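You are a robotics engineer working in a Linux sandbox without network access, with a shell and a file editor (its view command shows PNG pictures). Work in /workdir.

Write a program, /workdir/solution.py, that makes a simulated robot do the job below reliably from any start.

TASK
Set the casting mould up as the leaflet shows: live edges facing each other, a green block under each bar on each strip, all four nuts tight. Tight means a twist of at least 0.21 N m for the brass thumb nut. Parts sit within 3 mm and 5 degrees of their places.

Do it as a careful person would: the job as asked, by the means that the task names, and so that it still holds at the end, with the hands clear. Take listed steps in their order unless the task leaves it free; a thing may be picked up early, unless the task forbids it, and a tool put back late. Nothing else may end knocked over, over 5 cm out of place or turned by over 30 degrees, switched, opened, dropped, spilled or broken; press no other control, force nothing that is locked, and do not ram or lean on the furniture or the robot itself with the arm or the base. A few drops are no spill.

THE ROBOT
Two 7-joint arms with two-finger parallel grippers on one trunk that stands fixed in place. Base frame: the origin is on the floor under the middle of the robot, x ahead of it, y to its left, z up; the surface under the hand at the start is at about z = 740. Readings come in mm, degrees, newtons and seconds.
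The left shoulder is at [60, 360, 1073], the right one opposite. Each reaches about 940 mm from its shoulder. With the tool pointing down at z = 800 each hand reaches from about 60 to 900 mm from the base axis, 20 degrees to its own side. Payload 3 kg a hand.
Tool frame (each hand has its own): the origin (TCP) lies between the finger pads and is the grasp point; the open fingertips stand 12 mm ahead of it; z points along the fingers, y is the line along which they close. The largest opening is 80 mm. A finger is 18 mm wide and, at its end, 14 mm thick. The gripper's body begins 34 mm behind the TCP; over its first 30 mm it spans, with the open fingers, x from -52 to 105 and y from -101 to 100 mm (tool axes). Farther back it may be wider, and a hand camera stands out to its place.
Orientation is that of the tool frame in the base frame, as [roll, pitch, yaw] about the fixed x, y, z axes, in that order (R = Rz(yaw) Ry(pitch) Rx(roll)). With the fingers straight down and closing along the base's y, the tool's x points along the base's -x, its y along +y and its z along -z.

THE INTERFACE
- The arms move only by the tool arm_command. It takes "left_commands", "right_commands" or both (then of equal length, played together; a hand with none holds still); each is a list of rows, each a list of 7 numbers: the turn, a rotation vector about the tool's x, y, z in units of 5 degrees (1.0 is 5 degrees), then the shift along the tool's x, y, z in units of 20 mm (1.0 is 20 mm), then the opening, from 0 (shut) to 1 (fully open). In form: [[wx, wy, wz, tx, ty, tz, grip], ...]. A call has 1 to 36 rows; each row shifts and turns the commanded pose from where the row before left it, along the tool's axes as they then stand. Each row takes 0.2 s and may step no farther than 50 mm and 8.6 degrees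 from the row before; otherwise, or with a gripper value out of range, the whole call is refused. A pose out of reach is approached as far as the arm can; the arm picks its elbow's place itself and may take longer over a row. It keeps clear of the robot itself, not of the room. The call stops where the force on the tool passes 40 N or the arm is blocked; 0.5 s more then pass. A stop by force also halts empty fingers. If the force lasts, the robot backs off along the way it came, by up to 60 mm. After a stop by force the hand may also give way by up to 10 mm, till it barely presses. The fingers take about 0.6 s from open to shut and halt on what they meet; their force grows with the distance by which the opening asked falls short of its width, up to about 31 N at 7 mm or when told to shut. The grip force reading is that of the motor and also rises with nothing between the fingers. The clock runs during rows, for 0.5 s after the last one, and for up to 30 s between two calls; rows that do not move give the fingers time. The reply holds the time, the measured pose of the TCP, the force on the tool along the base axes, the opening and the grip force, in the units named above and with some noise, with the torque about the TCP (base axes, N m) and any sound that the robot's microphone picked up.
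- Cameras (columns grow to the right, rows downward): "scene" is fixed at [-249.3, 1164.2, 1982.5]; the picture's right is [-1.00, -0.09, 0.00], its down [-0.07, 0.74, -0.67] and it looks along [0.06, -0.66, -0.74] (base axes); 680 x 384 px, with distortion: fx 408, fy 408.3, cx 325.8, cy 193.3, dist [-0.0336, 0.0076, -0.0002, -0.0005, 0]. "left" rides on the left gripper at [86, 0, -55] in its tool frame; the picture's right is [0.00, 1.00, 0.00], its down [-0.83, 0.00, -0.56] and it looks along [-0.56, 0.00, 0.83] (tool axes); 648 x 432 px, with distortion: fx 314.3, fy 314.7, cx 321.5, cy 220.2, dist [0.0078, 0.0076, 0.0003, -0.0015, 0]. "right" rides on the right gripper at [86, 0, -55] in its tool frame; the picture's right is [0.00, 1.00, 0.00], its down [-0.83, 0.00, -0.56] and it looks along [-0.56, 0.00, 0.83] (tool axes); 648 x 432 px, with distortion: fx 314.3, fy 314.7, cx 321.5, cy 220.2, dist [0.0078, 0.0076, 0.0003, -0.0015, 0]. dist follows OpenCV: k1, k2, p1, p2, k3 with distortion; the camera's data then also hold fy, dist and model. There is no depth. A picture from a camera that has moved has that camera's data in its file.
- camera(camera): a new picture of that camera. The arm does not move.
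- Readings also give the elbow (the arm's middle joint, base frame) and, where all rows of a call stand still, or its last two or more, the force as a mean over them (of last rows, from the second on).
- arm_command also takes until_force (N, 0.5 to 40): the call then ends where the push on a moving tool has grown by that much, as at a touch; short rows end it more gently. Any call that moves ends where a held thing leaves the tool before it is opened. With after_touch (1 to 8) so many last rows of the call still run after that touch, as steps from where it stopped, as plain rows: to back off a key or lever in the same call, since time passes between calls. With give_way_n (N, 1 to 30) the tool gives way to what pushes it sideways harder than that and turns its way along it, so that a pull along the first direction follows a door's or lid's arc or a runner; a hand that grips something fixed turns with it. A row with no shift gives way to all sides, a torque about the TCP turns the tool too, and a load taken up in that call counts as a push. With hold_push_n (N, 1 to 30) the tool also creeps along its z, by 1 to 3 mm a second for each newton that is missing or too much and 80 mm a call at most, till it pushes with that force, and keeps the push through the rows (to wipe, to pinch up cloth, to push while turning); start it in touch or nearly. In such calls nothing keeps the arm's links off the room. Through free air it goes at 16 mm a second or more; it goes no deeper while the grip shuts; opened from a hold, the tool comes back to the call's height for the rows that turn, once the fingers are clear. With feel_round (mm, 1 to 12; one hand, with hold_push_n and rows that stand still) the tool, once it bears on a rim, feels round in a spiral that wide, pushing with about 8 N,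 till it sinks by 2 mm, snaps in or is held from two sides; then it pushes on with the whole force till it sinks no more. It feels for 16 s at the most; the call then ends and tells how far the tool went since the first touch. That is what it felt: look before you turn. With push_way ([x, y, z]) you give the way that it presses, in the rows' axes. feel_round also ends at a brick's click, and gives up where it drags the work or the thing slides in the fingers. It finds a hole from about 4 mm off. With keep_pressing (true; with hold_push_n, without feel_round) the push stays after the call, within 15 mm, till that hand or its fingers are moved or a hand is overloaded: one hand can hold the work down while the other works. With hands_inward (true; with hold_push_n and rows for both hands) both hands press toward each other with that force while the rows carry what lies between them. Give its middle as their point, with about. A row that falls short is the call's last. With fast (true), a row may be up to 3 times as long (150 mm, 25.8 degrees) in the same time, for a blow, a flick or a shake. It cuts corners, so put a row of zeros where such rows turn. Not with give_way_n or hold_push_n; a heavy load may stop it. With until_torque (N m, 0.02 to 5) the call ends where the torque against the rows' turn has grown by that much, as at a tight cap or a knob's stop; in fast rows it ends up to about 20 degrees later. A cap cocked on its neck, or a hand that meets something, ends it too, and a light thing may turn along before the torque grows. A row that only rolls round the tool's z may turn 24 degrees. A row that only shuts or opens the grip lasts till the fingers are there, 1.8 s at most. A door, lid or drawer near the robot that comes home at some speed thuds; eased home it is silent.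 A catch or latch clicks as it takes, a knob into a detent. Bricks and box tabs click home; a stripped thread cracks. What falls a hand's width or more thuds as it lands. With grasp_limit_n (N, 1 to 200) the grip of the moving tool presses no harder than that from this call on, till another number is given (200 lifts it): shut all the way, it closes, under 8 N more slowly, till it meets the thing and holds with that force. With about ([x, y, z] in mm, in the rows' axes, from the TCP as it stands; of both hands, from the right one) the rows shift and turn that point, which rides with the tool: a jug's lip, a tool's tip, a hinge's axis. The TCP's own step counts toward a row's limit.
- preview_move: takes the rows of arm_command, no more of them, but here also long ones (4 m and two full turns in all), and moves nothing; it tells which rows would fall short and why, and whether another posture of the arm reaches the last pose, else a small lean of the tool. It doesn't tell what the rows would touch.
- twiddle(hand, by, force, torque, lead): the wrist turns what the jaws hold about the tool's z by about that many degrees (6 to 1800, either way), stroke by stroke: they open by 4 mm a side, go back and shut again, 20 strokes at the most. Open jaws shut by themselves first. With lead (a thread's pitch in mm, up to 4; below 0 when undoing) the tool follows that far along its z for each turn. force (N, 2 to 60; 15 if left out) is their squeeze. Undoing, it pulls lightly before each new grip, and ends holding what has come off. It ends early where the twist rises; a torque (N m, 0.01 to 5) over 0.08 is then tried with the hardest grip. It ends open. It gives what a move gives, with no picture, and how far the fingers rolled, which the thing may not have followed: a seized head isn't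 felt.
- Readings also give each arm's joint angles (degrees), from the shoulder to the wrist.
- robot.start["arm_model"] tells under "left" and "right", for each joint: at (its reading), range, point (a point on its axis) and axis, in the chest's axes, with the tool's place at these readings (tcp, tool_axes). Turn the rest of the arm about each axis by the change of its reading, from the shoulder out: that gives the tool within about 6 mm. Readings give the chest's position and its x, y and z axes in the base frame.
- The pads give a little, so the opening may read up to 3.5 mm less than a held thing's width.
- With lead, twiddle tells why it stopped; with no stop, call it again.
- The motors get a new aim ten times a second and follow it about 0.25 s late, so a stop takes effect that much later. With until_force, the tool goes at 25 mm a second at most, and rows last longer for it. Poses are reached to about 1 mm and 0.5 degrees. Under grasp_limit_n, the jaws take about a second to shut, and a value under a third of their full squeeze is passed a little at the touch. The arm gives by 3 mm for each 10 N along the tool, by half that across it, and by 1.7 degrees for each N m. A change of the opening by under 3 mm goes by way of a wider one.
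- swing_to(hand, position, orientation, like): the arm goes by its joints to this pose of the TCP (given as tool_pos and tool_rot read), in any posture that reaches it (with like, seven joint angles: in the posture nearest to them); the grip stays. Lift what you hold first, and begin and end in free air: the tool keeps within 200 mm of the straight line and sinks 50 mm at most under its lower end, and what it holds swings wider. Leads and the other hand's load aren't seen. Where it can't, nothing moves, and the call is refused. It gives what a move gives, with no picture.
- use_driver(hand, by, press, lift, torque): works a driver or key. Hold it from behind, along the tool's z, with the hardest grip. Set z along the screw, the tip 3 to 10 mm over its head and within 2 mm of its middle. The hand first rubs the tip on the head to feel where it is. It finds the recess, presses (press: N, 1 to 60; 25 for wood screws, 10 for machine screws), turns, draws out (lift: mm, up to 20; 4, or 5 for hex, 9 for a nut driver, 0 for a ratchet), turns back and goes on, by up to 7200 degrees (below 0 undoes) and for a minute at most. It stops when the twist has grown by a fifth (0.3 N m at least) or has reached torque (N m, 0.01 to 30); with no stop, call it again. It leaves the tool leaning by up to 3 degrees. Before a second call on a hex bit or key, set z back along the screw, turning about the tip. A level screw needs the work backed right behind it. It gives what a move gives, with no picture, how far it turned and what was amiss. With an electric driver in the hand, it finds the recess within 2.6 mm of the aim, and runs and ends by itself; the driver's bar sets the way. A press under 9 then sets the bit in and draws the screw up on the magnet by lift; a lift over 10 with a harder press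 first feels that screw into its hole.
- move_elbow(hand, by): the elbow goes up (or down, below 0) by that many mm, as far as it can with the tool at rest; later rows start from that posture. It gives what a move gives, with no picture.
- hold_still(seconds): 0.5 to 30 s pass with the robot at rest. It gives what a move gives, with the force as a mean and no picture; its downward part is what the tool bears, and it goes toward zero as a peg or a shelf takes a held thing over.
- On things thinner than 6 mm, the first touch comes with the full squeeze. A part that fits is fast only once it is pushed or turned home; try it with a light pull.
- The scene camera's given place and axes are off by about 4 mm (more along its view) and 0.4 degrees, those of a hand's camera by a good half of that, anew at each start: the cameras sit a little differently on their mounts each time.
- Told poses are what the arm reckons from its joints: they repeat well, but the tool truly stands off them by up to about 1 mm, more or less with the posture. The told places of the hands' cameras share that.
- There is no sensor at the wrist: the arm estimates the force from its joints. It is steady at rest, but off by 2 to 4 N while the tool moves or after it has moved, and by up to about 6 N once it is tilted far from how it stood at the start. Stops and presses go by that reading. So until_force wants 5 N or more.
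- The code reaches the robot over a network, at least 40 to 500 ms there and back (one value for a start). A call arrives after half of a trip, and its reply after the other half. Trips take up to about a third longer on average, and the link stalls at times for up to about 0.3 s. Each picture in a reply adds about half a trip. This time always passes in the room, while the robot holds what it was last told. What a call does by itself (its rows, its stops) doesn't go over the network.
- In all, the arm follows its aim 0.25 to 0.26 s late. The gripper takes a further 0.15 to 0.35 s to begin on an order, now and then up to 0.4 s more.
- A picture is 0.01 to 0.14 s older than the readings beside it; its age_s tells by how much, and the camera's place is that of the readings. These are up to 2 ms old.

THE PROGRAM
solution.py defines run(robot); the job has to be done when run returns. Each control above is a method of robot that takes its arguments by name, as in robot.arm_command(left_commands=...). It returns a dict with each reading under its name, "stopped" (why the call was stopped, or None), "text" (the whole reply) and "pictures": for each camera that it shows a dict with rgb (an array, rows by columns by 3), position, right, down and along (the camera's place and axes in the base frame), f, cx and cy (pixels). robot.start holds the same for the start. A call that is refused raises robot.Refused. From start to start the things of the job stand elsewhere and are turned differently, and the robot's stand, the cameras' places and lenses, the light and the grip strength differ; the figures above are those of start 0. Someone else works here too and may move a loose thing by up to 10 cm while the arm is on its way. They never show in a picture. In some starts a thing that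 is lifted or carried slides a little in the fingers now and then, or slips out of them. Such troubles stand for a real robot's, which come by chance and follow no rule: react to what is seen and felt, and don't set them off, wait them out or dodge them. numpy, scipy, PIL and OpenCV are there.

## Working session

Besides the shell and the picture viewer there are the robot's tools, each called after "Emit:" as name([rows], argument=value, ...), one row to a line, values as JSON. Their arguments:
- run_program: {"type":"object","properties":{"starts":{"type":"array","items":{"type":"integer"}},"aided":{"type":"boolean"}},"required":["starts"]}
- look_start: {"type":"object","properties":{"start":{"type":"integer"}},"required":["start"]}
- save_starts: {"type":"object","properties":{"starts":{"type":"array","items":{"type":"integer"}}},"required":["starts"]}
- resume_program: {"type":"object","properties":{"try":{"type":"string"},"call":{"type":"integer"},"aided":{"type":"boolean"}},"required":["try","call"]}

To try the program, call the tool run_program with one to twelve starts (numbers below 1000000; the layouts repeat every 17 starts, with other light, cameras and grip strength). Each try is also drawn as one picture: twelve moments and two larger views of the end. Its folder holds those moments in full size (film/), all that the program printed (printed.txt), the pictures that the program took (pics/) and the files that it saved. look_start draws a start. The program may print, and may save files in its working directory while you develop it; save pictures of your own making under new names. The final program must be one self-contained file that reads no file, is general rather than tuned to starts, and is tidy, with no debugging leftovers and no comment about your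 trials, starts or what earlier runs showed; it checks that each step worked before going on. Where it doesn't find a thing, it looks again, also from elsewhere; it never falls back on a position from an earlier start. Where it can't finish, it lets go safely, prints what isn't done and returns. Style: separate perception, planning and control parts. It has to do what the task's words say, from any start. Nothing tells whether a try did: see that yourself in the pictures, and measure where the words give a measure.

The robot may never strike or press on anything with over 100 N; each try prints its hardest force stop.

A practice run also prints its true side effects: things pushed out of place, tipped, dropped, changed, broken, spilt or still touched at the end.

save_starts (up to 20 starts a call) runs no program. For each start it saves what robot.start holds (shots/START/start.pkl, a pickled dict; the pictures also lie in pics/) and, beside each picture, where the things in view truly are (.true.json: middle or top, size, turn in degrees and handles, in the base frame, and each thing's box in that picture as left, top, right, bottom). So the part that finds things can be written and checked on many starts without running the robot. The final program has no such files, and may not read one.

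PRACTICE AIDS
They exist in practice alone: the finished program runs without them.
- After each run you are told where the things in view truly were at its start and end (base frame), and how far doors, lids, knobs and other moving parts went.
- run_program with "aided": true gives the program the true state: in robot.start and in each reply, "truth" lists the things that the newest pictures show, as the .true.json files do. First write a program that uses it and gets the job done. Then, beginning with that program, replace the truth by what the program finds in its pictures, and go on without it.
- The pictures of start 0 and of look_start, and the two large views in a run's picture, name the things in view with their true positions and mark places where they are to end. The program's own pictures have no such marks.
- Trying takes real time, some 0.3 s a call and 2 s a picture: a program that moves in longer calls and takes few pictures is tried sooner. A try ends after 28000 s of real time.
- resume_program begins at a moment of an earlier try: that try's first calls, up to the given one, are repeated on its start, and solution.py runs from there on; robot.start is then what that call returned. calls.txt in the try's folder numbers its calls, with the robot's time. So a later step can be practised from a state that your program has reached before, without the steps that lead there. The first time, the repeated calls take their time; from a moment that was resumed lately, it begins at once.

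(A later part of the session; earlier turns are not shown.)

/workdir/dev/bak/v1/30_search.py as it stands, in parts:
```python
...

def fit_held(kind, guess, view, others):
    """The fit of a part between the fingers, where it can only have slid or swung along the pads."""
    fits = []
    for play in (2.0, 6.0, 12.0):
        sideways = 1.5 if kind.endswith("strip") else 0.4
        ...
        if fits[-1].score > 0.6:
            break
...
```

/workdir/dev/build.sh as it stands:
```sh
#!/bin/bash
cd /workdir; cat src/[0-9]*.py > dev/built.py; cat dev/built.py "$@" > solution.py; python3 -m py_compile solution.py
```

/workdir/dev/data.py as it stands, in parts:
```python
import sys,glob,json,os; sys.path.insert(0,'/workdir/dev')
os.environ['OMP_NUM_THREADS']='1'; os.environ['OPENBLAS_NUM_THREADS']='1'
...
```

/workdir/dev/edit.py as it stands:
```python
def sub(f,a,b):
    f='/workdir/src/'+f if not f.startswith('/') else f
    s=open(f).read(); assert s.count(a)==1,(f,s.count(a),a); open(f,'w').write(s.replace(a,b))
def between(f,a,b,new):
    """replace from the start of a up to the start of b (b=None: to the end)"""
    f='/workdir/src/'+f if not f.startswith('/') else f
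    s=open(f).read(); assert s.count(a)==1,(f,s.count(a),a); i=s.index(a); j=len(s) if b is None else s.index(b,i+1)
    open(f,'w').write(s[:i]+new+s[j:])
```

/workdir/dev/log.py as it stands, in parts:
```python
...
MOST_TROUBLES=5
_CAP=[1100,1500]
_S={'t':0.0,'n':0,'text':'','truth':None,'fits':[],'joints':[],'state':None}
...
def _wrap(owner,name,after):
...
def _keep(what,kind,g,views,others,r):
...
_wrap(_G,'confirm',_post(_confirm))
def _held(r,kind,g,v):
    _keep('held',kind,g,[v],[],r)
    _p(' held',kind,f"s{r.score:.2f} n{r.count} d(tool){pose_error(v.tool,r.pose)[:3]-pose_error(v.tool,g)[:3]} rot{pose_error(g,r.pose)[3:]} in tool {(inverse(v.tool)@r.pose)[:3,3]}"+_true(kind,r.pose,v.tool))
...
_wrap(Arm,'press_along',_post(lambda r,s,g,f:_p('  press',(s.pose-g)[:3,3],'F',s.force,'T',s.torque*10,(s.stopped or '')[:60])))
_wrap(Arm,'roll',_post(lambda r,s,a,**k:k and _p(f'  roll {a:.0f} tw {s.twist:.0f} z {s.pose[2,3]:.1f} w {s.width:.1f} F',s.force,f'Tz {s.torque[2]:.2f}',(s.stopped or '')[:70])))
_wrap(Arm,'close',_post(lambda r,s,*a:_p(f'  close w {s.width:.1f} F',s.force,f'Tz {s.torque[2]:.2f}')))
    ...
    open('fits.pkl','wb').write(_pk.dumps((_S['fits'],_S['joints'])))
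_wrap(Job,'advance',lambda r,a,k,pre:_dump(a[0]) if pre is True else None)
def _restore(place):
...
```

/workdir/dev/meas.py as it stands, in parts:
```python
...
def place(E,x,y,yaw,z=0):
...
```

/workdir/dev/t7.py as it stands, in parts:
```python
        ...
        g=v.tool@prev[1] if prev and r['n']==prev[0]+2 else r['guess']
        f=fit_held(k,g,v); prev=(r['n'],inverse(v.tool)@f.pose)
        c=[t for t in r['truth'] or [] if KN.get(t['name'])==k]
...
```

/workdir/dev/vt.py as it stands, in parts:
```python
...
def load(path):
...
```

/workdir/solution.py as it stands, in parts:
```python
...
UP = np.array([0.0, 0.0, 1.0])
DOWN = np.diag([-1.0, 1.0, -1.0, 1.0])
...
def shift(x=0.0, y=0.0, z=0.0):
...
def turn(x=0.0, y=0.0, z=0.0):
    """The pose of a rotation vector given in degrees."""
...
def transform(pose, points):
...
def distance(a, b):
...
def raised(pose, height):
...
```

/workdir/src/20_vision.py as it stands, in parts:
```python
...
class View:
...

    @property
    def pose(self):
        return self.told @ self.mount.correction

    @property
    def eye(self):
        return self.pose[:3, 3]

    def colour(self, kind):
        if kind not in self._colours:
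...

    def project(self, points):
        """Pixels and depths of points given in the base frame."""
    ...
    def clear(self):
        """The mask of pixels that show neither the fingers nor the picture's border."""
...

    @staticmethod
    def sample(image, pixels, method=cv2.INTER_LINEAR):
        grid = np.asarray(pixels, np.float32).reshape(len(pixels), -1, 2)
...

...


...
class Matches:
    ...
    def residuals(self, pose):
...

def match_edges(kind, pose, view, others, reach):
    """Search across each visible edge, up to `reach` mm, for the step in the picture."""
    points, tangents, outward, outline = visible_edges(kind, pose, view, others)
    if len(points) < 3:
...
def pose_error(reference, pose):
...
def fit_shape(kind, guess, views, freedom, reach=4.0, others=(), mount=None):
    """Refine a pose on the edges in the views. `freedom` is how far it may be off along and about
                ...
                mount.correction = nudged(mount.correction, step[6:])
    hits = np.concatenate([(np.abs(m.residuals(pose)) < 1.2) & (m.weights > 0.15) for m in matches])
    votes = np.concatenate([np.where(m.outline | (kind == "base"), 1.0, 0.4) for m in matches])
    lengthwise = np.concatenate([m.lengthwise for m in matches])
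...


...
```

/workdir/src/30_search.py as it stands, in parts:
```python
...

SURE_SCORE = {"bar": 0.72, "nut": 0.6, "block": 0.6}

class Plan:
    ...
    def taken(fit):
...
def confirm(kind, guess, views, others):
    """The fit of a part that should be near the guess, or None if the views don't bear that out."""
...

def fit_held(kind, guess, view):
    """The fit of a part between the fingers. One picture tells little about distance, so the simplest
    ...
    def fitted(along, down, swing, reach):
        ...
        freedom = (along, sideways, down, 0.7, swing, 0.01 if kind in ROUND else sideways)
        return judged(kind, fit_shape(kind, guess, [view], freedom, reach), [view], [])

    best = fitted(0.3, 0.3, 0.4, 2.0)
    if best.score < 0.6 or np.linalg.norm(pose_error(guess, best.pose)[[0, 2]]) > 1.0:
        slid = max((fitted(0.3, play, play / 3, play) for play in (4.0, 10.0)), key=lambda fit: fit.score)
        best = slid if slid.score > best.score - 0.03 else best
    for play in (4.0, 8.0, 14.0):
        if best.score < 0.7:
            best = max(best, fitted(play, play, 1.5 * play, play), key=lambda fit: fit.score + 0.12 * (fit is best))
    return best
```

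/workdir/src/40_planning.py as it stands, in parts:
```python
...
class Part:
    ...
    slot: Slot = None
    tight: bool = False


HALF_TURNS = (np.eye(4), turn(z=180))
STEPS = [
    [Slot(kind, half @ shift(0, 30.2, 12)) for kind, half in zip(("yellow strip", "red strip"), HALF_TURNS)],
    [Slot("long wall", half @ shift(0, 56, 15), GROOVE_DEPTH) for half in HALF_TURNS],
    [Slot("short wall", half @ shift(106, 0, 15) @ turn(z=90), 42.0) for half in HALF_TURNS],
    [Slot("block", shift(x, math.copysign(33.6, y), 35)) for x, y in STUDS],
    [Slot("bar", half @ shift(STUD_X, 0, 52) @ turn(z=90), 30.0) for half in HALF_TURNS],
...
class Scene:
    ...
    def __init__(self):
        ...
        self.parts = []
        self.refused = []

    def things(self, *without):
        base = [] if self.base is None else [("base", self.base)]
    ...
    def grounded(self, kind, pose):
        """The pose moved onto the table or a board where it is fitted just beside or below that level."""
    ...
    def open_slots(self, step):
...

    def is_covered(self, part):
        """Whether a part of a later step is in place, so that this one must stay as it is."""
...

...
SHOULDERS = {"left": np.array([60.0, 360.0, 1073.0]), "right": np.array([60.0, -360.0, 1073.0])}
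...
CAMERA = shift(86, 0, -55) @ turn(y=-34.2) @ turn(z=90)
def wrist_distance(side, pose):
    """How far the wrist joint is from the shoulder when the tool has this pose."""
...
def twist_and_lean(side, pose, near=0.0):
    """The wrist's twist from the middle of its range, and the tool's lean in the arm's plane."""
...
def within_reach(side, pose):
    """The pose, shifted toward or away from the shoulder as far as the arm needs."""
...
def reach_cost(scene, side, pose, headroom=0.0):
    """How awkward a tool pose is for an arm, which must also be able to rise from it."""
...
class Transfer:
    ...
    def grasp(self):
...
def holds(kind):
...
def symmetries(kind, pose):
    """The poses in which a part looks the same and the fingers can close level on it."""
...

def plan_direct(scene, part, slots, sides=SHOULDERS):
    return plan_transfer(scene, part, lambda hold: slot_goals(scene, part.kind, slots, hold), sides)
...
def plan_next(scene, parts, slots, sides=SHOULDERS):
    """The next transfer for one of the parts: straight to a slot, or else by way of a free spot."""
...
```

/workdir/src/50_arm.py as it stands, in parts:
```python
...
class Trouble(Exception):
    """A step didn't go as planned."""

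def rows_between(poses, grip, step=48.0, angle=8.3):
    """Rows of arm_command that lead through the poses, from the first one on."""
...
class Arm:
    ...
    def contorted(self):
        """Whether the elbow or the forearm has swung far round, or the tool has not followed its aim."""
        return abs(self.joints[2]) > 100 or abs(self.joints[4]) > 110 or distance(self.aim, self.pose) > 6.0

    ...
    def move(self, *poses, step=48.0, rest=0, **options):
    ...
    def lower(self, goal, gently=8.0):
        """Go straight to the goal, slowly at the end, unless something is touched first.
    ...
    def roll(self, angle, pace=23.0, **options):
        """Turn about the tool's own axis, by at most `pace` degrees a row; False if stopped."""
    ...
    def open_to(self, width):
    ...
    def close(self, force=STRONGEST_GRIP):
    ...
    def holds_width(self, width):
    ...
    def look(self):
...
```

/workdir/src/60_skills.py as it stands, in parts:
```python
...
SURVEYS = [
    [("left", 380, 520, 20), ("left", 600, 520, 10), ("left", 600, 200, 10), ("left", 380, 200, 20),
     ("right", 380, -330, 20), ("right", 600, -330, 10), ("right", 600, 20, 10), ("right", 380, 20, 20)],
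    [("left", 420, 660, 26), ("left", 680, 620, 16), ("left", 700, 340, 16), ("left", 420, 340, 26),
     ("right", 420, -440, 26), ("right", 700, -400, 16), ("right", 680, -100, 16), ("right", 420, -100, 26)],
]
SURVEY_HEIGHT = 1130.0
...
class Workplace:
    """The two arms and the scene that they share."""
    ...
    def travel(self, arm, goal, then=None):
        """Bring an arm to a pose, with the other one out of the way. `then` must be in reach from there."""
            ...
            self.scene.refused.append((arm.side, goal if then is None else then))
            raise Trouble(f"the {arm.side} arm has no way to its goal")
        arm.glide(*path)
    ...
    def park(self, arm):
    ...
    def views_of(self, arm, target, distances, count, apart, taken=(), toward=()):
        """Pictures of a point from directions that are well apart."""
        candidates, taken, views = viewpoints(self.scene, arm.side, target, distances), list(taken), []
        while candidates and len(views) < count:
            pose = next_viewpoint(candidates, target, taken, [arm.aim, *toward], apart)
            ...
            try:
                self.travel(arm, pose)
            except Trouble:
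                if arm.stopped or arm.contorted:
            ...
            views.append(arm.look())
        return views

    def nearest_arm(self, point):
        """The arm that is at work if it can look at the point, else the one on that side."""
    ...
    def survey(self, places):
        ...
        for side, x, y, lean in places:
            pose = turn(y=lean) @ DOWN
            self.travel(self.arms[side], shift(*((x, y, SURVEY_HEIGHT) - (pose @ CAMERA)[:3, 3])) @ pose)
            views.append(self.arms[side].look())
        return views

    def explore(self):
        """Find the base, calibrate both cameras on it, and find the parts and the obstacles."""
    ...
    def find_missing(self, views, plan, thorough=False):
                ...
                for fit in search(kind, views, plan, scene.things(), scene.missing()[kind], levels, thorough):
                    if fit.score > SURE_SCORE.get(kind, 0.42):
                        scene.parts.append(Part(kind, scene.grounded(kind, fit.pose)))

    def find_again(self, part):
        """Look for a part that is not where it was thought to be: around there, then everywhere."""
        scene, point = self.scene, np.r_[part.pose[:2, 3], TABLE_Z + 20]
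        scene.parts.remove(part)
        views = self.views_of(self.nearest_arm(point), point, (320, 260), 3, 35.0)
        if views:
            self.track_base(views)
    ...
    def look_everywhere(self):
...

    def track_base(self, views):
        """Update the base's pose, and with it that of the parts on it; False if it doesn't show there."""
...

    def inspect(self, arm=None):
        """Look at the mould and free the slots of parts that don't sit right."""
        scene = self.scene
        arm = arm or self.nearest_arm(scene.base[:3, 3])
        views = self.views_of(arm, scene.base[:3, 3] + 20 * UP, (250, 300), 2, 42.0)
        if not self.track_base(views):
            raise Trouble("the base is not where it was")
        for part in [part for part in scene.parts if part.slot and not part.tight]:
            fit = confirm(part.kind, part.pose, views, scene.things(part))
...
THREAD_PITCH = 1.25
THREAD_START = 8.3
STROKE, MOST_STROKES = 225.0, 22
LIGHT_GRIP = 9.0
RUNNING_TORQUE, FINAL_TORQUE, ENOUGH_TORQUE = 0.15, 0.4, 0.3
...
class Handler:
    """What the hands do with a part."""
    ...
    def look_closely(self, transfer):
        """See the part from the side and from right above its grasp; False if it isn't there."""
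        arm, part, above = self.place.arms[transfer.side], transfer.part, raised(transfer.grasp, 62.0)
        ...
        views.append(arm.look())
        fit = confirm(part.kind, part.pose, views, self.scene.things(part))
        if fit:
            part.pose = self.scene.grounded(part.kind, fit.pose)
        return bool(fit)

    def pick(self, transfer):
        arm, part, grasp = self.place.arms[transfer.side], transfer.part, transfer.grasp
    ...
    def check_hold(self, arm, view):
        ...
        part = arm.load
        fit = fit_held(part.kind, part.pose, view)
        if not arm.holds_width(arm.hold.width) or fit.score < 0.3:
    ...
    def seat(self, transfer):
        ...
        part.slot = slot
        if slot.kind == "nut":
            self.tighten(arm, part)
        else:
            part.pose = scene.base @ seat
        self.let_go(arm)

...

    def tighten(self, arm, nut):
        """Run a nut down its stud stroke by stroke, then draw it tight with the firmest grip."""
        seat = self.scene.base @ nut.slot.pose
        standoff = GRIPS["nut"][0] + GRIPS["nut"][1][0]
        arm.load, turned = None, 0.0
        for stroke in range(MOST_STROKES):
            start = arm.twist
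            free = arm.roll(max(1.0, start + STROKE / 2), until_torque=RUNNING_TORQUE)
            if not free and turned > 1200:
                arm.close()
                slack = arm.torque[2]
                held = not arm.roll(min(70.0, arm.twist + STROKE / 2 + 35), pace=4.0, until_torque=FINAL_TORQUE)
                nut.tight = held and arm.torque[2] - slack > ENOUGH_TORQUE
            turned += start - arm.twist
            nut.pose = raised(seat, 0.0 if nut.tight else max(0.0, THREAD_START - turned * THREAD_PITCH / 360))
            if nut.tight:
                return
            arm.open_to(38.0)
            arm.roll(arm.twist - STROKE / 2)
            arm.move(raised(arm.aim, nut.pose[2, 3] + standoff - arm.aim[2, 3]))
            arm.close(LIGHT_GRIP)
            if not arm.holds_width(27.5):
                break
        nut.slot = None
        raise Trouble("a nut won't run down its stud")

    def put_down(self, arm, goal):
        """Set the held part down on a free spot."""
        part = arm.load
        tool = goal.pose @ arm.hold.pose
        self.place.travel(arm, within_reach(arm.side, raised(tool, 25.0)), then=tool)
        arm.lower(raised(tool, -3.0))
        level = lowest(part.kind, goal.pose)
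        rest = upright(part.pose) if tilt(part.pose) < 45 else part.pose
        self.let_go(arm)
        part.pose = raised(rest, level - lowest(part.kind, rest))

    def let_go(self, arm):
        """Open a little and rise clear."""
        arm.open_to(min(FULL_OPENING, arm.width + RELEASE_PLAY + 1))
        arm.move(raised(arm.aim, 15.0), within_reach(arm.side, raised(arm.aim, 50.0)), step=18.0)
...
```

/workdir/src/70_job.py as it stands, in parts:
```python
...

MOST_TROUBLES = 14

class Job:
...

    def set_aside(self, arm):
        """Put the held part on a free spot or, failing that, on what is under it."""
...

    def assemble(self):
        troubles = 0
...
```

View /tmp/m0.png

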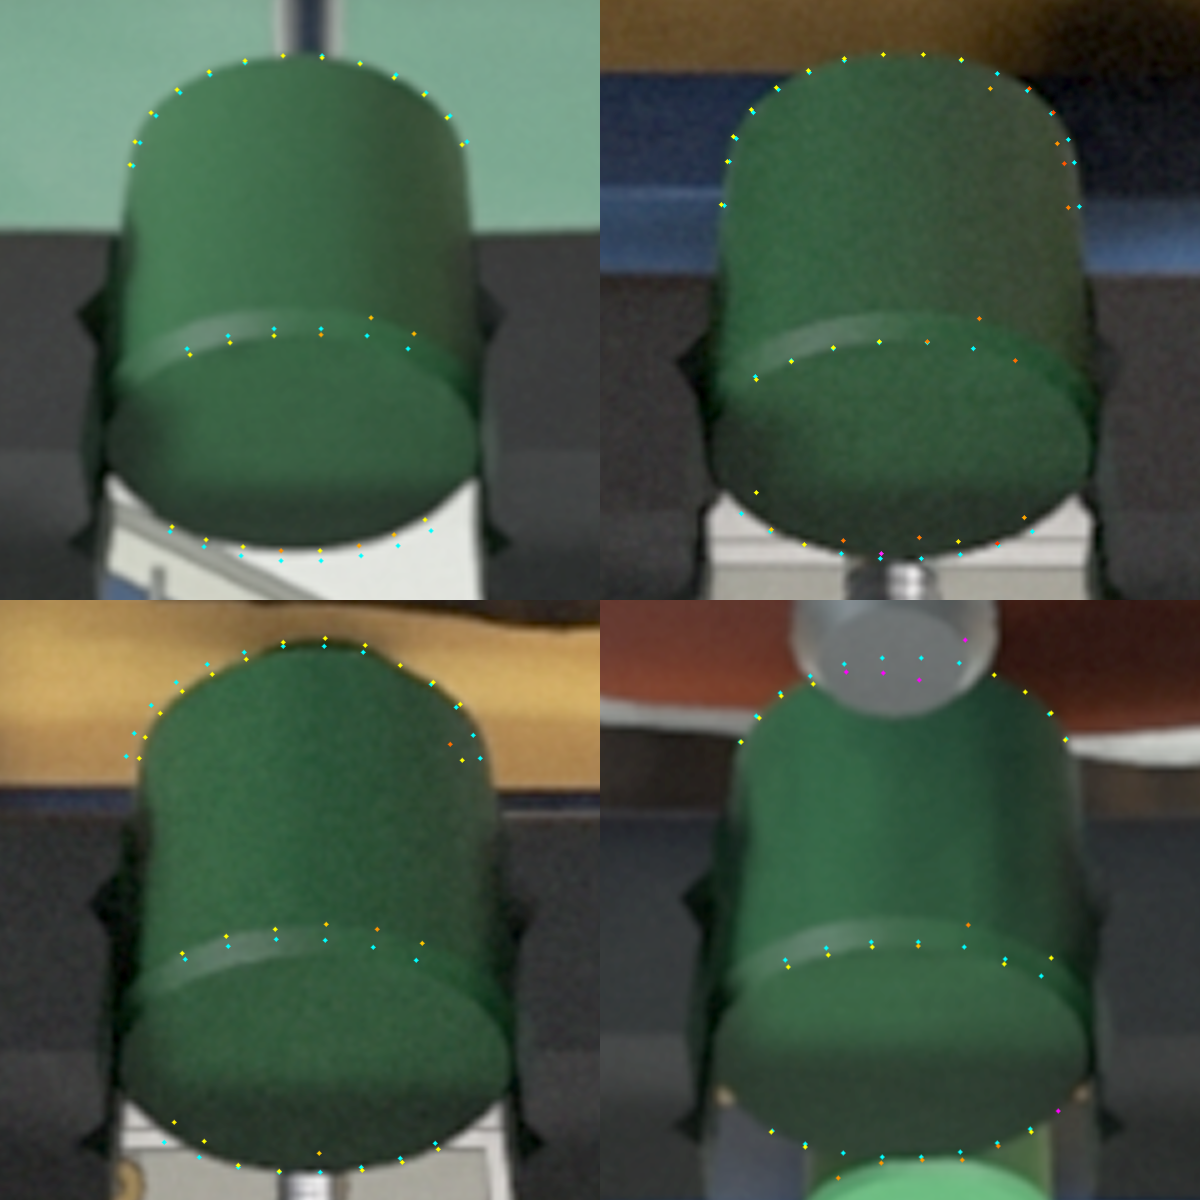

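```bash
cd /workdir && python3 - <<'E'
import sys; sys.path.insert(0,'/workdir/dev')
from edit import *
V='20_vision.py'
sub(V,'''    hits = np.concatenate([(np.abs(m.residuals(pose)) < 1.2) & (m.weights > 0.15) for m in matches])
''','''    hits = np.concatenate([m.hits(pose) for m in matches])
''')
sub(V,'''

def match_edges(''','''
    def hits(self, pose):
        """Which samples have a clear edge within about a pixel, or 0.7 mm where that is more."""
        depth = self.view.project(transform(pose, self.points))[1]
        return (np.abs(self.residuals(pose)) < np.maximum(1.2, 0.7 * self.view.focal[0] / depth)) & (self.weights > 0.15)


def match_edges(''')
sub('30_search.py','SURE_SCORE = {"bar": 0.72, "nut": 0.6, "block": 0.6}','SURE_SCORE = {"bar": 0.72, "nut": 0.58, "block": 0.66}\nFAIR_SCORE = 0.42')
sub('30_search.py','''        if best.score < 0.7:
            best = max(best, fitted(play, play, 1.5 * play, play), key=lambda fit: fit.score + 0.12 * (fit is best))''','''        if best.score < 0.6:
            best = max(best, fitted(play, play, 1.5 * play, play), key=lambda fit: fit.score + 0.17 * (fit is best))''')
P='40_planning.py'
sub(P,"    tight: bool = False\n","    tight: bool = False\n    lost: bool = False\n")
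sub(P,"        self.refused = []\n","        self.refused = []\n        self.false_finds = []\n")
sub(P,'''    def is_covered(self, part):''','''    def unfinished(self, step):
        return self.open_slots(step) + [part.slot for part in self.loose_nuts() if part.slot in step]

    def loose_nuts(self):
        return [part for part in self.parts if part.kind == "nut" and part.slot and not part.tight]

    def is_covered(self, part):''')
sub(P,'''def plan_direct(''','''def plan_regrip(scene, nut):
    """The arm and the tool pose for taking hold of a nut that is on its stud."""
    tools = [pose @ holds("nut")[0].pose for pose in symmetries("nut", nut.pose)]
    cost, side, tool = min(((reach_cost(scene, side, tool, 35.0), side, tool) for side in SHOULDERS for tool in tools),
                           key=lambda option: option[0])
    return (side, tool) if cost < math.inf else None


def plan_direct(''')
A='50_arm.py'
sub(A,'''    @property
    def twist(self):
        """The wrist's twist from the middle of its range; the last joint tells which way round it is."""
        last_joint = (self.joints[6] + 45.0) * (1 if self.side == "left" else -1)
        return twist_and_lean(self.side, self.aim, last_joint)[0]
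''','''    @property
    def wound(self):
        """How far the last joint stands from the middle of its range, anticlockwise from above."""
        return (self.joints[6] + 45.0) * (1 if self.side == "left" else -1)

    @property
    def twist(self):
        return twist_and_lean(self.side, self.aim, self.wound)[0]
''')
sub(A,"abs(self.joints[2]) > 100 or abs(self.joints[4]) > 110","abs(self.joints[2]) > 115 or abs(self.joints[4]) > 110")
S='60_skills.py'
sub(S,'''            pose = turn(y=lean) @ DOWN
            self.travel(self.arms[side], shift(*((x, y, SURVEY_HEIGHT) - (pose @ CAMERA)[:3, 3])) @ pose)
            views.append(self.arms[side].look())
''','''            pose = turn(y=lean) @ DOWN
            pose = within_reach(side, shift(*((x, y, SURVEY_HEIGHT) - (pose @ CAMERA)[:3, 3])) @ pose)
            if self.try_travel(self.arms[side], pose):
                views.append(self.arms[side].look())
''')
between(S,'''            try:
                self.travel(arm, pose)''','        return views\n\n    def nearest_arm','''            if self.try_travel(arm, pose):
                taken.append(pose)
                views.append(arm.look())
''')
sub(S,"while candidates and len(views) < count:","for _ in range(count + 4):\n            if len(views) == count or not candidates:\n                break")
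sub(S,'''    @staticmethod
    def unwind''','''    def try_travel(self, arm, goal):
        try:
            self.travel(arm, goal)
        except NoWay:
            return False
        return True

    @staticmethod
    def unwind''')
sub(S,'raise Trouble(f"the {arm.side} arm has no way to its goal")','raise NoWay(f"the {arm.side} arm has no way to its goal")')
sub(A,'''def rows_between(''','''class NoWay(Trouble):
    """A move is out of reach or blocked; nothing has moved."""


def rows_between(''')
sub(S,'("left", 680, 620, 16), ("left", 700, 340, 16)','("left", 620, 620, 10), ("left", 660, 340, 8)')
sub(S,'("right", 700, -400, 16), ("right", 680, -100, 16)','("right", 660, -400, 8), ("right", 620, -100, 10)')
sub(S,'''                    if fit.score > SURE_SCORE.get(kind, 0.42):
''','''                    doubted = any(distance(fit.pose, pose) < 25 for pose in scene.false_finds)
                    if fit.score > (FAIR_SCORE if thorough and not doubted else SURE_SCORE.get(kind, FAIR_SCORE + 0.1 * doubted)):
''')
sub(S,"        scene.parts.remove(part)\n","        scene.parts.remove(part)\n        scene.false_finds.append(part.pose)\n")
sub(S,'''    def track_base(self, views):''','''    def look_again(self, part):
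        """Take a fresh, close look at a part."""
        views = self.views_of(self.nearest_arm(part.pose[:3, 3]), part.pose[:3, 3], (220, 280, 340), 2, 35.0)
        self.update(part, views)

    def update(self, part, views):
        fit = confirm(part.kind, part.pose, views, self.scene.things(part))
        if not fit:
            part.slot, part.lost = None, True
            raise Trouble(f"a {part.kind} is not where it was")
        part.pose = self.scene.grounded(part.kind, fit.pose)

    def track_base(self, views):''')
sub(S,"for part in [part for part in scene.parts if part.slot and not part.tight]:","for part in [part for part in scene.parts if part.slot and part.kind != \"nut\"]:")
sub(S,'''    def inspect(self, arm=None):''','''    def inspect(self):''')
sub(S,'''        arm = arm or self.nearest_arm(scene.base[:3, 3])
        views = self.views_of(arm, scene.base[:3, 3] + 20 * UP, (250, 300), 2, 42.0)''','''        views = self.views_of(self.nearest_arm(scene.base[:3, 3]), scene.base[:3, 3] + 20 * UP, (250, 300), 2, 42.0)''')
sub(S,'''right above its grasp; False if it isn't there."""''','''right above its grasp."""''')
between(S,'''        fit = confirm(part.kind, part.pose, views, self.scene.things(part))
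        if fit:
            part.pose = self.scene.grounded''','    def pick(','''        self.place.update(part, views)

''')
sub(S,'''        if slot.kind == "nut":
            self.tighten(arm, part)
        else:
            part.pose = scene.base @ seat
        self.let_go(arm)''','''        part.pose = raised(scene.base @ seat, depth)
        arm.load = None
        if slot.kind == "nut":
            self.tighten(arm, part)
        self.let_go(arm)''')
between(S,'    def tighten(self','    def put_down','''    def tighten(self, arm, nut):
        """Run a held nut down its stud stroke by stroke, then draw it tight with the firmest grip."""
        seat = self.scene.base @ nut.slot.pose
        height = nut.pose[2, 3] - seat[2, 3]
        for _ in range(MOST_STROKES):
            start = arm.wound
            free = arm.roll(max(1.0, start + STROKE / 2), until_torque=RUNNING_TORQUE)
            height -= (start - arm.wound) * THREAD_PITCH / 360
            nut.pose = raised(seat, max(0.0, height))
            if not free and height < 3.0:
                nut.tight = self.draw_tight(arm)
            if nut.tight:
                return
            arm.open_to(38.0)
            arm.roll(arm.wound - STROKE / 2)
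            arm.move(raised(arm.aim, (nut.pose @ holds("nut")[0].pose)[2, 3] - arm.aim[2, 3]))
            arm.close(LIGHT_GRIP)
            if not arm.holds_width(27.5):
                break
        raise Trouble("a nut won't run down its stud")

    @staticmethod
    def draw_tight(arm):
        """Turn a nut that has come down on its bar till the twist is well above the one asked for."""
        arm.open_to(38.0)
        arm.roll(min(0.0, arm.wound + 20))
        arm.close()
        at_rest = arm.torque[2]
        return not arm.roll(80.0, pace=4.0, until_torque=FINAL_TORQUE) and arm.torque[2] - at_rest > ENOUGH_TORQUE

    def resume_nut(self, nut):
        """Take hold of a nut that is loose on its stud and tighten it."""
        self.place.look_again(nut)
        seat = self.scene.base @ nut.slot.pose
        height = nut.pose[2, 3] - seat[2, 3]
        if np.linalg.norm(nut.pose[:2, 3] - seat[:2, 3]) > 4.0 or not -4.0 < height < THREAD_START + 4:
            nut.slot = None
            raise Trouble("a nut is not on its stud")
        nut.pose = raised(seat, np.clip(height, 0.0, THREAD_START))
        regrip = plan_regrip(self.scene, nut)
        if not regrip:
            raise Trouble("a nut is out of reach")
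        arm, tool = self.place.arms[regrip[0]], regrip[1]
        self.place.travel(arm, raised(tool, 35.0), then=tool)
        self.place.track_base([arm.look()])
        arm.open_to(44.0)
        arm.lower(shift(*(self.scene.base @ nut.slot.pose - seat)[:3, 3]) @ tool)
        arm.close(LIGHT_GRIP)
        self.tighten(arm, nut)
        self.let_go(arm)

''')
sub(S,"STROKE, MOST_STROKES = 225.0, 22","STROKE, MOST_STROKES = 250.0, 15")
J='70_job.py'
between(J,'MOST_TROUBLES = 14','    def set_aside','''MOST_TROUBLES, MOST_ATTEMPTS = 16, 60


class Job:
    def __init__(self, robot):
        self.place = Workplace(robot)
        self.scene = self.place.scene
        self.handler = Handler(self.place)
        self.mishaps = (Trouble, robot.Refused)

    def candidates(self, slots):
        kinds = {slot.kind for slot in slots}
        return [part for part in self.scene.parts if not part.slot and part.kind in kinds]

    def choose(self, slots):
        """The next transfer, planned on a close look at its part."""
        scene = self.scene
        if not self.candidates(slots):
            self.place.look_everywhere()
        transfer = plan_next(scene, self.candidates(slots), slots)
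        for _ in range(2):
            if transfer:
                self.handler.look_closely(transfer)
                part, side = transfer.part, transfer.side
                transfer = plan_next(scene, [part], slots, [side]) or plan_next(scene, [part], slots)
                if transfer and transfer.side == side:
                    return transfer
        if not transfer:
            scene.refused.clear()
            for part in self.candidates(slots):
                self.place.look_again(part)
            raise Trouble(f"there is no way to take a {slots[0].kind}")
        return transfer

    def advance(self, slots):
        """Bring one part to one of the slots, or to a spot from which it can go there."""
        transfer = self.choose(slots)
        self.handler.pick(transfer)
        if transfer.goal.slot:
            self.handler.seat(transfer)
        else:
            self.handler.put_down(self.place.arms[transfer.side], transfer.goal)

    def recover(self):
        """Get the hands free and clear after a trouble."""
        for arm in self.place.arms.values():
            if arm.load:
                arm.move(arm.aim)
            if arm.load and arm.holds_width(arm.hold.width):
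                self.set_aside(arm)
            elif arm.load or arm.aim[2, 3] < 900:
                if arm.load:
                    arm.load.lost = True
                self.handler.let_go(arm)
            arm.load, arm.grip = None, 1.0

''')
between(J,'    def assemble(self):',None,'''    def work_on(self, number):
        """Do the next thing for a step of the leaflet; returns the number of the step to go on with."""
        scene, step = self.scene, STEPS[number]
        for part in [part for part in scene.parts if part.lost]:
            self.place.find_again(part)
        if scene.loose_nuts():
            self.handler.resume_nut(scene.loose_nuts()[0])
        elif scene.open_slots(step):
            self.advance(scene.open_slots(step))
        else:
            self.place.inspect()
            return next((i for i, earlier in enumerate(STEPS) if scene.unfinished(earlier)), len(STEPS))
        return number

    def assemble(self):
        number, troubles = 0, 0
        for _ in range(MOST_ATTEMPTS):
            try:
                number = self.work_on(number)
            except self.mishaps as trouble:
                print(trouble)
                troubles += 1
                with contextlib.suppress(*self.mishaps):
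                    self.recover()
            if number == len(STEPS) or troubles > MOST_TROUBLES:
                return

    def finish(self):
        """Leave the hands empty and clear, and tell how things stand."""
        with contextlib.suppress(*self.mishaps):
            self.recover()
        for arm in self.place.arms.values():
            with contextlib.suppress(*self.mishaps):
                self.place.park(arm)
        undone = [slot.kind for step in STEPS for slot in self.scene.unfinished(step)]
        if undone:
            print("Not done, still to be placed or tightened:", ", ".join(undone))
        else:
            print("The mould is set up and all four nuts are tight.")


def run(robot):
    job = Job(robot)
    try:
        job.place.explore()
        job.assemble()
    except job.mishaps as trouble:
        print(trouble)
    job.finish()
''')
L='/workdir/dev/log.py'
sub(L,"tw {s.twist:.0f} z","tw {s.wound:.0f} z")
sub(L,"_wrap(Job,'advance',","_wrap(Job,'work_on',")
sub(L,"_CAP=[1100,1500]","_CAP=[1150,1450]")
E
dev/build.sh dev/log.py; python3 -m pyflakes solution.py 2>/dev/null | head; python3 dev/t7.py 021_start2 021_start3 021_start9 | tail -14;  python3 - <<'E'
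import sys; sys.path.insert(0,'/workdir/dev')
from data import *
for places in SURVEYS:
    for side,x,y,lean in places:
        pose=turn(y=lean)@DOWN; p=shift(*((x,y,SURVEY_HEIGHT)-(pose@CAMERA)[:3,3]))@pose; print(round(wrist_distance(side,p)),end=' ')
print(holds('nut')[0])
E
```

```text
021_start2 64 red strip 0.87 guess [ 0.2 -0.2 -0.1] old [-0.6 -0.3  1.6] new [-0.6 -0.3  1.7] [-0.3  0.6  0.2]
021_start2 331 block 0.54 guess [-2.   0.3  1.4] old [-2.2  0.5  1.7] new [-1.8  0.6  1.2] [-0.1  2.3 -0. ]
021_start3 367 block 0.48 guess [-0.7 -0.8  1.3] old [-0.8 -0.5  0.9] new [-0.8 -0.6 -5.4] [-0.   0.9  0. ]
021_start9 232 short wall 0.73 guess [0.2 0.2 2.7] old [ 0.2 -0.2  2.1] new [ 0.2 -0.1  2.4] [-0.2  0.4 -0. ]
021_start9 234 short wall 0.75 guess [-0.3 -0.1  3.1] old [-0.2 -0.3  2.3] new [-0.3 -0.3  2.8] [ 0.   0.3 -0.1]
021_start9 258 short wall 0.70 guess [-1.2 -0.2  2.9] old [-0.7 -0.7  2. ] new [-0.9 -0.7  2.7] [-0.1 -0.3  0.1]
021_start9 260 short wall 0.66 guess [-1.2 -0.9  3. ] old [-0.5 -0.9  1.6] new [-0.9 -0.8  2.7] [-0.2  0.3  0. ]
021_start9 396 block 0.49 guess [-0.6 -0.8  0.6] old [-1.1 -0.8  0.5] new [-0.7 -0.8  0.6] [ 0.  -2.4  0. ]
red strip 8 old mean [-0.5  0.2  1.6] sd [0.9 0.5 0.3] new mean [-0.4  0.3  1.4] sd [0.9 0.5 0.2]
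yellow strip 6 old mean [-0.1  0.2  0.2] sd [0.7 0.2 0.4] new mean [-0.1  0.2  0.2] sd [0.7 0.2 0.4]
long wall 12 old mean [-0.8  0.1  1. ] sd [0.3 0.4 0.4] new mean [-0.7  0.1  0.7] sd [0.3 0.4 0.4]
short wall 18 old mean [-0.4 -0.1  0.8] sd [0.4 0.6 0.7] new mean [-0.3 -0.1  0.8] sd [0.6 0.6 1. ]
block 36 old mean [-0.9  0.   0.7] sd [0.7 0.6 0.6] new mean [-0.4  0.   0.1] sd [0.7 0.6 1.1]
444 619 619 444 422 602 698 541 539 666 653 468 473 654 666 521 Hold(pose=array([[-1. ,  0. ,  0. ,  0. ],
       [ 0. ,  1. ,  0. ,  0. ],
       [ 0. ,  0. , -1. ,  8.5],
       [ 0. ,  0. ,  0. ,  1. ]]), width=27.5, cost=0.0)
```

```bash
cd /workdir && python3 - <<'E'
import sys; sys.path.insert(0,'/workdir/dev')
from edit import *
F='30_search.py'
sub(F,"def fit_held(kind, guess, view):","def fit_held(kind, guess, view, others):")
sub(F,"fit_shape(kind, guess, [view], freedom, reach), [view], [])","fit_shape(kind, guess, [view], freedom, reach, others), [view], others)")
between(F,"    if best.score < 0.6 or np.linalg","    for play in (4.0, 8.0, 14.0)",'''    moved = np.linalg.norm(pose_error(guess, best.pose)[[0, 2]]) > 1.0
    if moved or best.score < 0.6:
        slid = max((fitted(0.3, play, play / 3, play) for play in (4.0, 10.0)), key=lambda fit: fit.score)
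        if slid.pose[2, 3] < guess[2, 3] and slid.score > best.score + (-0.03 if moved else 0.1):
            best = slid
''')
sub('60_skills.py',"fit_held(part.kind, part.pose, view)","fit_held(part.kind, part.pose, view, [(\"base\", self.scene.base)])")
sub('/workdir/dev/log.py',"def _held(r,kind,g,v):\n    _keep('held',kind,g,[v],[],r)","def _held(r,kind,g,v,o):\n    _keep('held',kind,g,[v],o,r)")
sub('/workdir/dev/t7.py',"fit_held(k,g,v)","fit_held(k,g,v,r['others'])")
E
dev/build.sh dev/log.py; python3 dev/t7.py 021_start3 | tail -8; cp -r src dev/bak/v2
```

```text
021_start3 367 block 0.49 guess [-0.7 -0.8  1.3] old [-0.8 -0.5  0.9] new [-0.9 -0.5  1. ] [-0.   0.3  0. ]
red strip 4 old mean [0.1 0.5 1.7] sd [0.9 0.3 0.4] new mean [0.2 0.6 1.3] sd [0.8 0.3 0.2]
yellow strip 2 old mean [0.9 0.2 0.4] sd [0.2 0.4 0.3] new mean [0.9 0.2 0.5] sd [0.2 0.4 0.3]
long wall 4 old mean [-0.7  0.3  1. ] sd [0.2 0.3 0.1] new mean [-0.5  0.3  0.8] sd [0.1 0.3 0.3]
short wall 4 old mean [-0.1  0.1  0.2] sd [0.3 0.9 0.5] new mean [0.2 0.1 0.2] sd [0.2 0.9 0.4]
block 12 old mean [-0.5  0.3  0.6] sd [0.5 0.7 0.5] new mean [-0.2  0.3  0.5] sd [0.8 0.6 0.8]
```

Emit:
run_program(starts=[3,5,8,12], aided=true)

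```text
start 3: the program ran to its end; ended at 1115 s after 762 calls; force stops 0; side effects: none; picture: runs/022_start3/film.png
truly, at the start (base frame, mm): mould base middle [528.0, 27.0, 787.0], turned -89.0 degrees; long mould wall middle [500.0, 245.0, 770.0], turned -180.0 degrees; short mould wall middle [356.0, 107.0, 761.0], turned 165.0 degrees; red live-edge strip middle [540.0, -178.0, 761.0], turned -180.0 degrees; hold-down bar middle [540.0, -317.0, 755.0], turned -180.0 degrees; long mould wall middle [500.0, 305.0, 770.0], turned 0.0 degrees; short mould wall middle [317.0, 381.0, 761.0], turned -87.0 degrees; yellow live-edge strip middle [532.0, -264.0, 761.0], turned -3.0 degrees; hold-down bar middle [540.0, -375.0, 755.0], turned -180.0 degrees; pressure block middle [341.0, 35.0, 751.0], turned -86.0 degrees; pressure block middle [396.0, -118.0, 751.0], turned -89.0 degrees; pressure block middle [355.0, -242.0, 760.0], turned -160.0 degrees; pressure block middle [334.0, -14.0, 751.0], turned -82.0 degrees; brass thumb nut middle [381.0, 463.0, 752.0], turned -119.0 degrees; brass thumb nut middle [709.0, 434.0, 747.0], turned -128.0 degrees; brass thumb nut middle [587.0, 411.0, 756.0], turned -143.0 degrees
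truly, at the end (base frame, mm): mould base middle [523.0, 27.0, 787.0], turned -89.0 degrees; long mould wall middle [467.0, 26.0, 773.0], turned 91.0 degrees; short mould wall middle [522.0, 133.0, 773.0], turned -179.0 degrees; red live-edge strip middle [492.0, 29.0, 770.0], turned 91.0 degrees; hold-down bar middle [523.0, -28.0, 810.0], turned -179.0 degrees; long mould wall middle [579.0, 29.0, 773.0], turned -89.0 degrees; short mould wall middle [526.0, -79.0, 773.0], turned -178.0 degrees; yellow live-edge strip middle [553.0, 30.0, 770.0], turned -89.0 degrees; hold-down bar middle [522.0, 82.0, 815.0], turned 1.0 degrees; pressure block middle [555.0, 82.0, 793.0], turned 96.0 degrees; pressure block middle [559.0, -26.0, 793.0], turned -154.0 degrees; pressure block middle [491.0, -27.0, 793.0], turned 134.0 degrees; pressure block middle [490.0, 82.0, 793.0], turned 9.0 degrees; brass thumb nut middle [709.0, 434.0, 747.0], turned -128.0 degrees; brass thumb nut middle [587.0, 411.0, 756.0], turned -143.0 degrees; brass thumb nut middle [445.0, 81.0, 820.0], turned -110.0 degrees
w 46 z 831.2 w 26.7 F [-0.5 -2.6  2.7] Tz -0.12 
[747|1092]   close w 27.8 F [-1.1 -1.8  0.8] Tz 0.17
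[748|1095]   roll 244 tw -85 z 831.2 w 27.6 F [ 0.9 -0.1  1.4] Tz 0.06 stopped in row 11 (left hand): the torque grew by the amount asked; th
[751|1099]   close w 28.1 F [-3.6  1.3  2.1] Tz 0.03
[752|1100]   roll 80 tw -39 z 830.5 w 26.5 F [-1.1  0.8  2.6] Tz -0.21 stopped in row 6 (left hand): the torque grew by the amount asked; the
[756|1107]   close w 28.5 F [-0.4 -0.9  1.3] Tz 0.10
a nut won't run down its stud
Not done, still to be placed or tightened: nut, nut, nut, nut
[762|1115] END

start 5: the program ran to its end; ended at 1153 s after 645 calls; force stops 1, the hardest at 40 N; side effects: none; picture: runs/022_start5/film.png
truly, at the start (base frame, mm): mould base middle [573.0, 130.0, 787.0], turned 107.0 degrees; long mould wall middle [550.0, 345.0, 770.0], turned -180.0 degrees; short mould wall middle [736.0, 502.0, 766.0], turned 10.0 degrees; red live-edge strip middle [590.0, -78.0, 761.0], turned -180.0 degrees; hold-down bar middle [590.0, -217.0, 755.0], turned -180.0 degrees; long mould wall middle [550.0, 405.0, 770.0], turned 0.0 degrees; short mould wall middle [611.0, 624.0, 761.0], turned -162.0 degrees; yellow live-edge strip middle [590.0, -148.0, 761.0], turned -180.0 degrees; hold-down bar middle [590.0, -275.0, 755.0], turned -180.0 degrees; pressure block middle [346.0, -251.0, 751.0], turned -55.0 degrees; pressure block middle [432.0, -108.0, 760.0], turned -99.0 degrees; pressure block middle [433.0, -186.0, 760.0], turned -142.0 degrees; pressure block middle [362.0, -154.0, 751.0], turned -169.0 degrees; brass thumb nut middle [480.0, 590.0, 747.0], turned -72.0 degrees; brass thumb nut middle [389.0, 471.0, 749.0], turned 135.0 degrees; brass thumb nut middle [564.0, 471.0, 756.0], turned 135.0 degrees
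truly, at the end (base frame, mm): mould base middle [484.0, 14.0, 787.0], turned 73.0 degrees; long mould wall middle [430.0, 30.0, 773.0], turned 73.0 degrees; short mould wall middle [453.0, -87.0, 773.0], turned 163.0 degrees; red live-edge strip middle [455.0, 24.0, 770.0], turned 73.0 degrees; hold-down bar middle [500.0, 67.0, 815.0], turned 164.0 degrees; long mould wall middle [537.0, -2.0, 773.0], turned -107.0 degrees; short mould wall middle [514.0, 116.0, 773.0], turned 163.0 degrees; yellow live-edge strip middle [509.0, 5.0, 770.0], turned -109.0 degrees; hold-down bar middle [468.0, -39.0, 810.0], turned 163.0 degrees; pressure block middle [443.0, -31.0, 793.0], turned -144.0 degrees; pressure block middle [528.0, 53.0, 793.0], turned -16.0 degrees; pressure block middle [468.0, 77.0, 793.0], turned 134.0 degrees; pressure block middle [501.0, -48.0, 793.0], turned 82.0 degrees; brass thumb nut middle [426.0, 89.0, 820.0], turned 152.0 degrees; brass thumb nut middle [682.0, 443.0, 756.0], turned -1.0 degrees; wall parts board middle [550.0, 435.0, 748.0], turned -90.0 degrees

[635|1136]  held nut s0.41 n27 d(tool)[-0.1  0.1  8.4] rot[-0.6  3.6 -0. ] in tool [ 0.   0.1 16.5] ERR[-6.1  0.8  5.2] t12
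the base doesn't show where it was
[639|1143] STOP stopped in row 7 (left hand): the force on the tool passed its limit at 40 N (the readings are from after the stop); the commanded pose is now the measured one
the left arm was stopped: stopped in row 7 (left hand): the force on the tool passed its limit at 40 N (the readings are from after the stop); the commanded pose is now the measured one
Not done, still to be placed or tightened: nut, nut, nut, nut
[645|1153] END

start 8: the program ran to its end; ended at 1451 s after 778 calls; force stops 0; side effects: mould nut2 is still touched; picture: runs/022_start8/film.png
truly, at the start (base frame, mm): mould base middle [519.0, 34.0, 787.0], turned 95.0 degrees; long mould wall middle [550.0, 245.0, 770.0], turned -180.0 degrees; short mould wall middle [596.0, 450.0, 770.0], turned 52.0 degrees; red live-edge strip middle [590.0, -178.0, 761.0], turned -180.0 degrees; hold-down bar middle [590.0, -317.0, 755.0], turned -180.0 degrees; long mould wall middle [550.0, 305.0, 770.0], turned 0.0 degrees; short mould wall middle [625.0, 365.0, 770.0], turned -180.0 degrees; yellow live-edge strip middle [590.0, -248.0, 761.0], turned -180.0 degrees; hold-down bar middle [534.0, -364.0, 755.0], turned -5.0 degrees; pressure block middle [377.0, -71.0, 751.0], turned -14.0 degrees; pressure block middle [381.0, -215.0, 752.0], turned 88.0 degrees; pressure block middle [346.0, -308.0, 751.0], turned 20.0 degrees; pressure block middle [384.0, -354.0, 751.0], turned -33.0 degrees; brass thumb nut middle [723.0, 416.0, 747.0], turned 46.0 degrees; wall parts board middle [550.0, 335.0, 748.0], turned -90.0 degrees; timber parts board middle [550.0, -275.0, 744.0], turned -90.0 degrees
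truly, at the end (base frame, mm): mould base middle [512.0, 39.0, 787.0], turned 93.0 degrees; long mould wall middle [457.0, 36.0, 773.0], turned 93.0 degrees; short mould wall middle [518.0, -67.0, 773.0], turned -177.0 degrees; red live-edge strip middle [482.0, 38.0, 770.0], turned 93.0 degrees; hold-down bar middle [514.0, -17.0, 810.0], turned -177.0 degrees; long mould wall middle [568.0, 42.0, 773.0], turned -87.0 degrees; short mould wall middle [507.0, 144.0, 773.0], turned -177.0 degrees; yellow live-edge strip middle [541.0, 40.0, 770.0], turned -87.0 degrees; hold-down bar middle [509.0, 93.0, 815.0], turned 3.0 degrees; pressure block middle [549.0, -14.0, 793.0], turned -100.0 degrees; pressure block middle [539.0, 94.0, 793.0], turned 70.0 degrees; pressure block middle [477.0, 91.0, 793.0], turned -22.0 degrees; pressure block middle [483.0, -18.0, 793.0], turned -30.0 degrees; brass thumb nut middle [433.0, 89.0, 835.0], turned -91.0 degrees; brass thumb nut middle [432.0, 90.0, 820.0], turned 162.0 degrees; wall parts board middle [550.0, 335.0, 748.0], turned -90.0 degrees
e), **options)
           ~~~~~~~~~^^^^^^^^^^^^^^^^^^^^^^^^^^^^^^^^^^^^^^^^^^^^^^^^^^^^^^^^^^^^^^^^^^^^^^^^^^^^^^^^^^^^^^^^^^^^^^
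  File "solution.py", line 1471, in send
    self.read(self.robot.arm_command(**{f"{self.side}_commands": rows[first:first + 36]}, **options))
              ~~~~~~~~~~~~~~~~~~~~~~^^^^^^^^^^^^^^^^^^^^^^^^^^^^^^^^^^^^^^^^^^^^^^^^^^^^^^^^^^^^^^^^
  File "solution.py", line 2047, in call
    if _S['n']>_CAP[0] or _S['t']>_CAP[1]: raise RuntimeError('dev cap')
                                           ^^^^^^^^^^^^^^^^^^^^^^^^^^^^^
RuntimeError: dev cap

[778|1451] END

start 12: the program ran to its end; ended at 371 s after 256 calls; force stops 0; side effects: none; picture: runs/022_start12/film.png
truly, at the start (base frame, mm): mould base middle [472.0, 28.0, 787.0], turned -90.0 degrees; long mould wall middle [450.0, 245.0, 770.0], turned -180.0 degrees; short mould wall middle [274.0, 206.0, 761.0], turned -105.0 degrees; red live-edge strip middle [490.0, -178.0, 761.0], turned -180.0 degrees; hold-down bar middle [490.0, -317.0, 755.0], turned -180.0 degrees; long mould wall middle [434.0, 414.0, 770.0], turned 90.0 degrees; short mould wall middle [637.0, 428.0, 766.0], turned 6.0 degrees; yellow live-edge strip middle [467.0, -257.0, 761.0], turned -173.0 degrees; hold-down bar middle [490.0, -375.0, 755.0], turned -180.0 degrees; pressure block middle [334.0, -154.0, 760.0], turned 44.0 degrees; pressure block middle [303.0, -28.0, 751.0], turned 52.0 degrees; pressure block middle [281.0, -302.0, 751.0], turned 163.0 degrees; pressure block middle [359.0, -388.0, 760.0], turned -175.0 degrees; brass thumb nut middle [345.0, 363.0, 757.0], turned -39.0 degrees; brass thumb nut middle [297.0, 54.0, 747.0], turned 29.0 degrees; brass thumb nut middle [589.0, 493.0, 747.0], turned -66.0 degrees
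truly, at the end (base frame, mm): mould base middle [472.0, 28.0, 787.0], turned -90.0 degrees; long mould wall middle [528.0, 28.0, 773.0], turned -90.0 degrees; short mould wall middle [475.0, -161.0, 755.0], turned -169.0 degrees; red live-edge strip middle [442.0, 27.0, 770.0], turned 90.0 degrees; hold-down bar middle [490.0, -317.0, 755.0], turned -180.0 degrees; long mould wall middle [416.0, 29.0, 773.0], turned 90.0 degrees; short mould wall middle [472.0, 135.0, 773.0], turned 0.0 degrees; yellow live-edge strip middle [503.0, 28.0, 770.0], turned -90.0 degrees; hold-down bar middle [490.0, -375.0, 755.0], turned -180.0 degrees; pressure block middle [334.0, -154.0, 760.0], turned 44.0 degrees; pressure block middle [303.0, -28.0, 751.0], turned 52.0 degrees; pressure block middle [281.0, -302.0, 751.0], turned 163.0 degrees; pressure block middle [359.0, -388.0, 760.0], turned -175.0 degrees; brass thumb nut middle [345.0, 363.0, 757.0], turned -39.0 degrees; brass thumb nut middle [297.0, 54.0, 747.0], turned 29.0 degrees; brass thumb nut middle [589.0, 493.0, 747.0], turned -66.0 degrees
rt wall [ 474.6 -161.3  753.2] h10.7 t89.2 s0.75 d[-0.1 -1.8  0.7 -0.8 -0.  -0.1] ERR[-0.4 -0.3 -1.8] t90
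there is no way to take a short wall
[244|349]  confirm short wall [ 474.4 -161.5  752.8] h10.3 t88.8 s0.73 d[-0.2 -2.6  0.1 -0.4 -0.3 -1. ] ERR[-0.6 -0.5 -2.2] t90
there is no way to take a short wall
[252|365]  confirm short wall [ 474.4 -161.6  752.8] h10.4 t88.5 s0.77 d[ 0.  -3.7 -0.1 -0.2  0.1 -0. ] ERR[-0.6 -0.6 -2.2] t90
there is no way to take a short wall
Not done, still to be placed or tightened: short wall, block, block, block, block, bar, bar, nut, nut, nut, nut
[256|371] END
```

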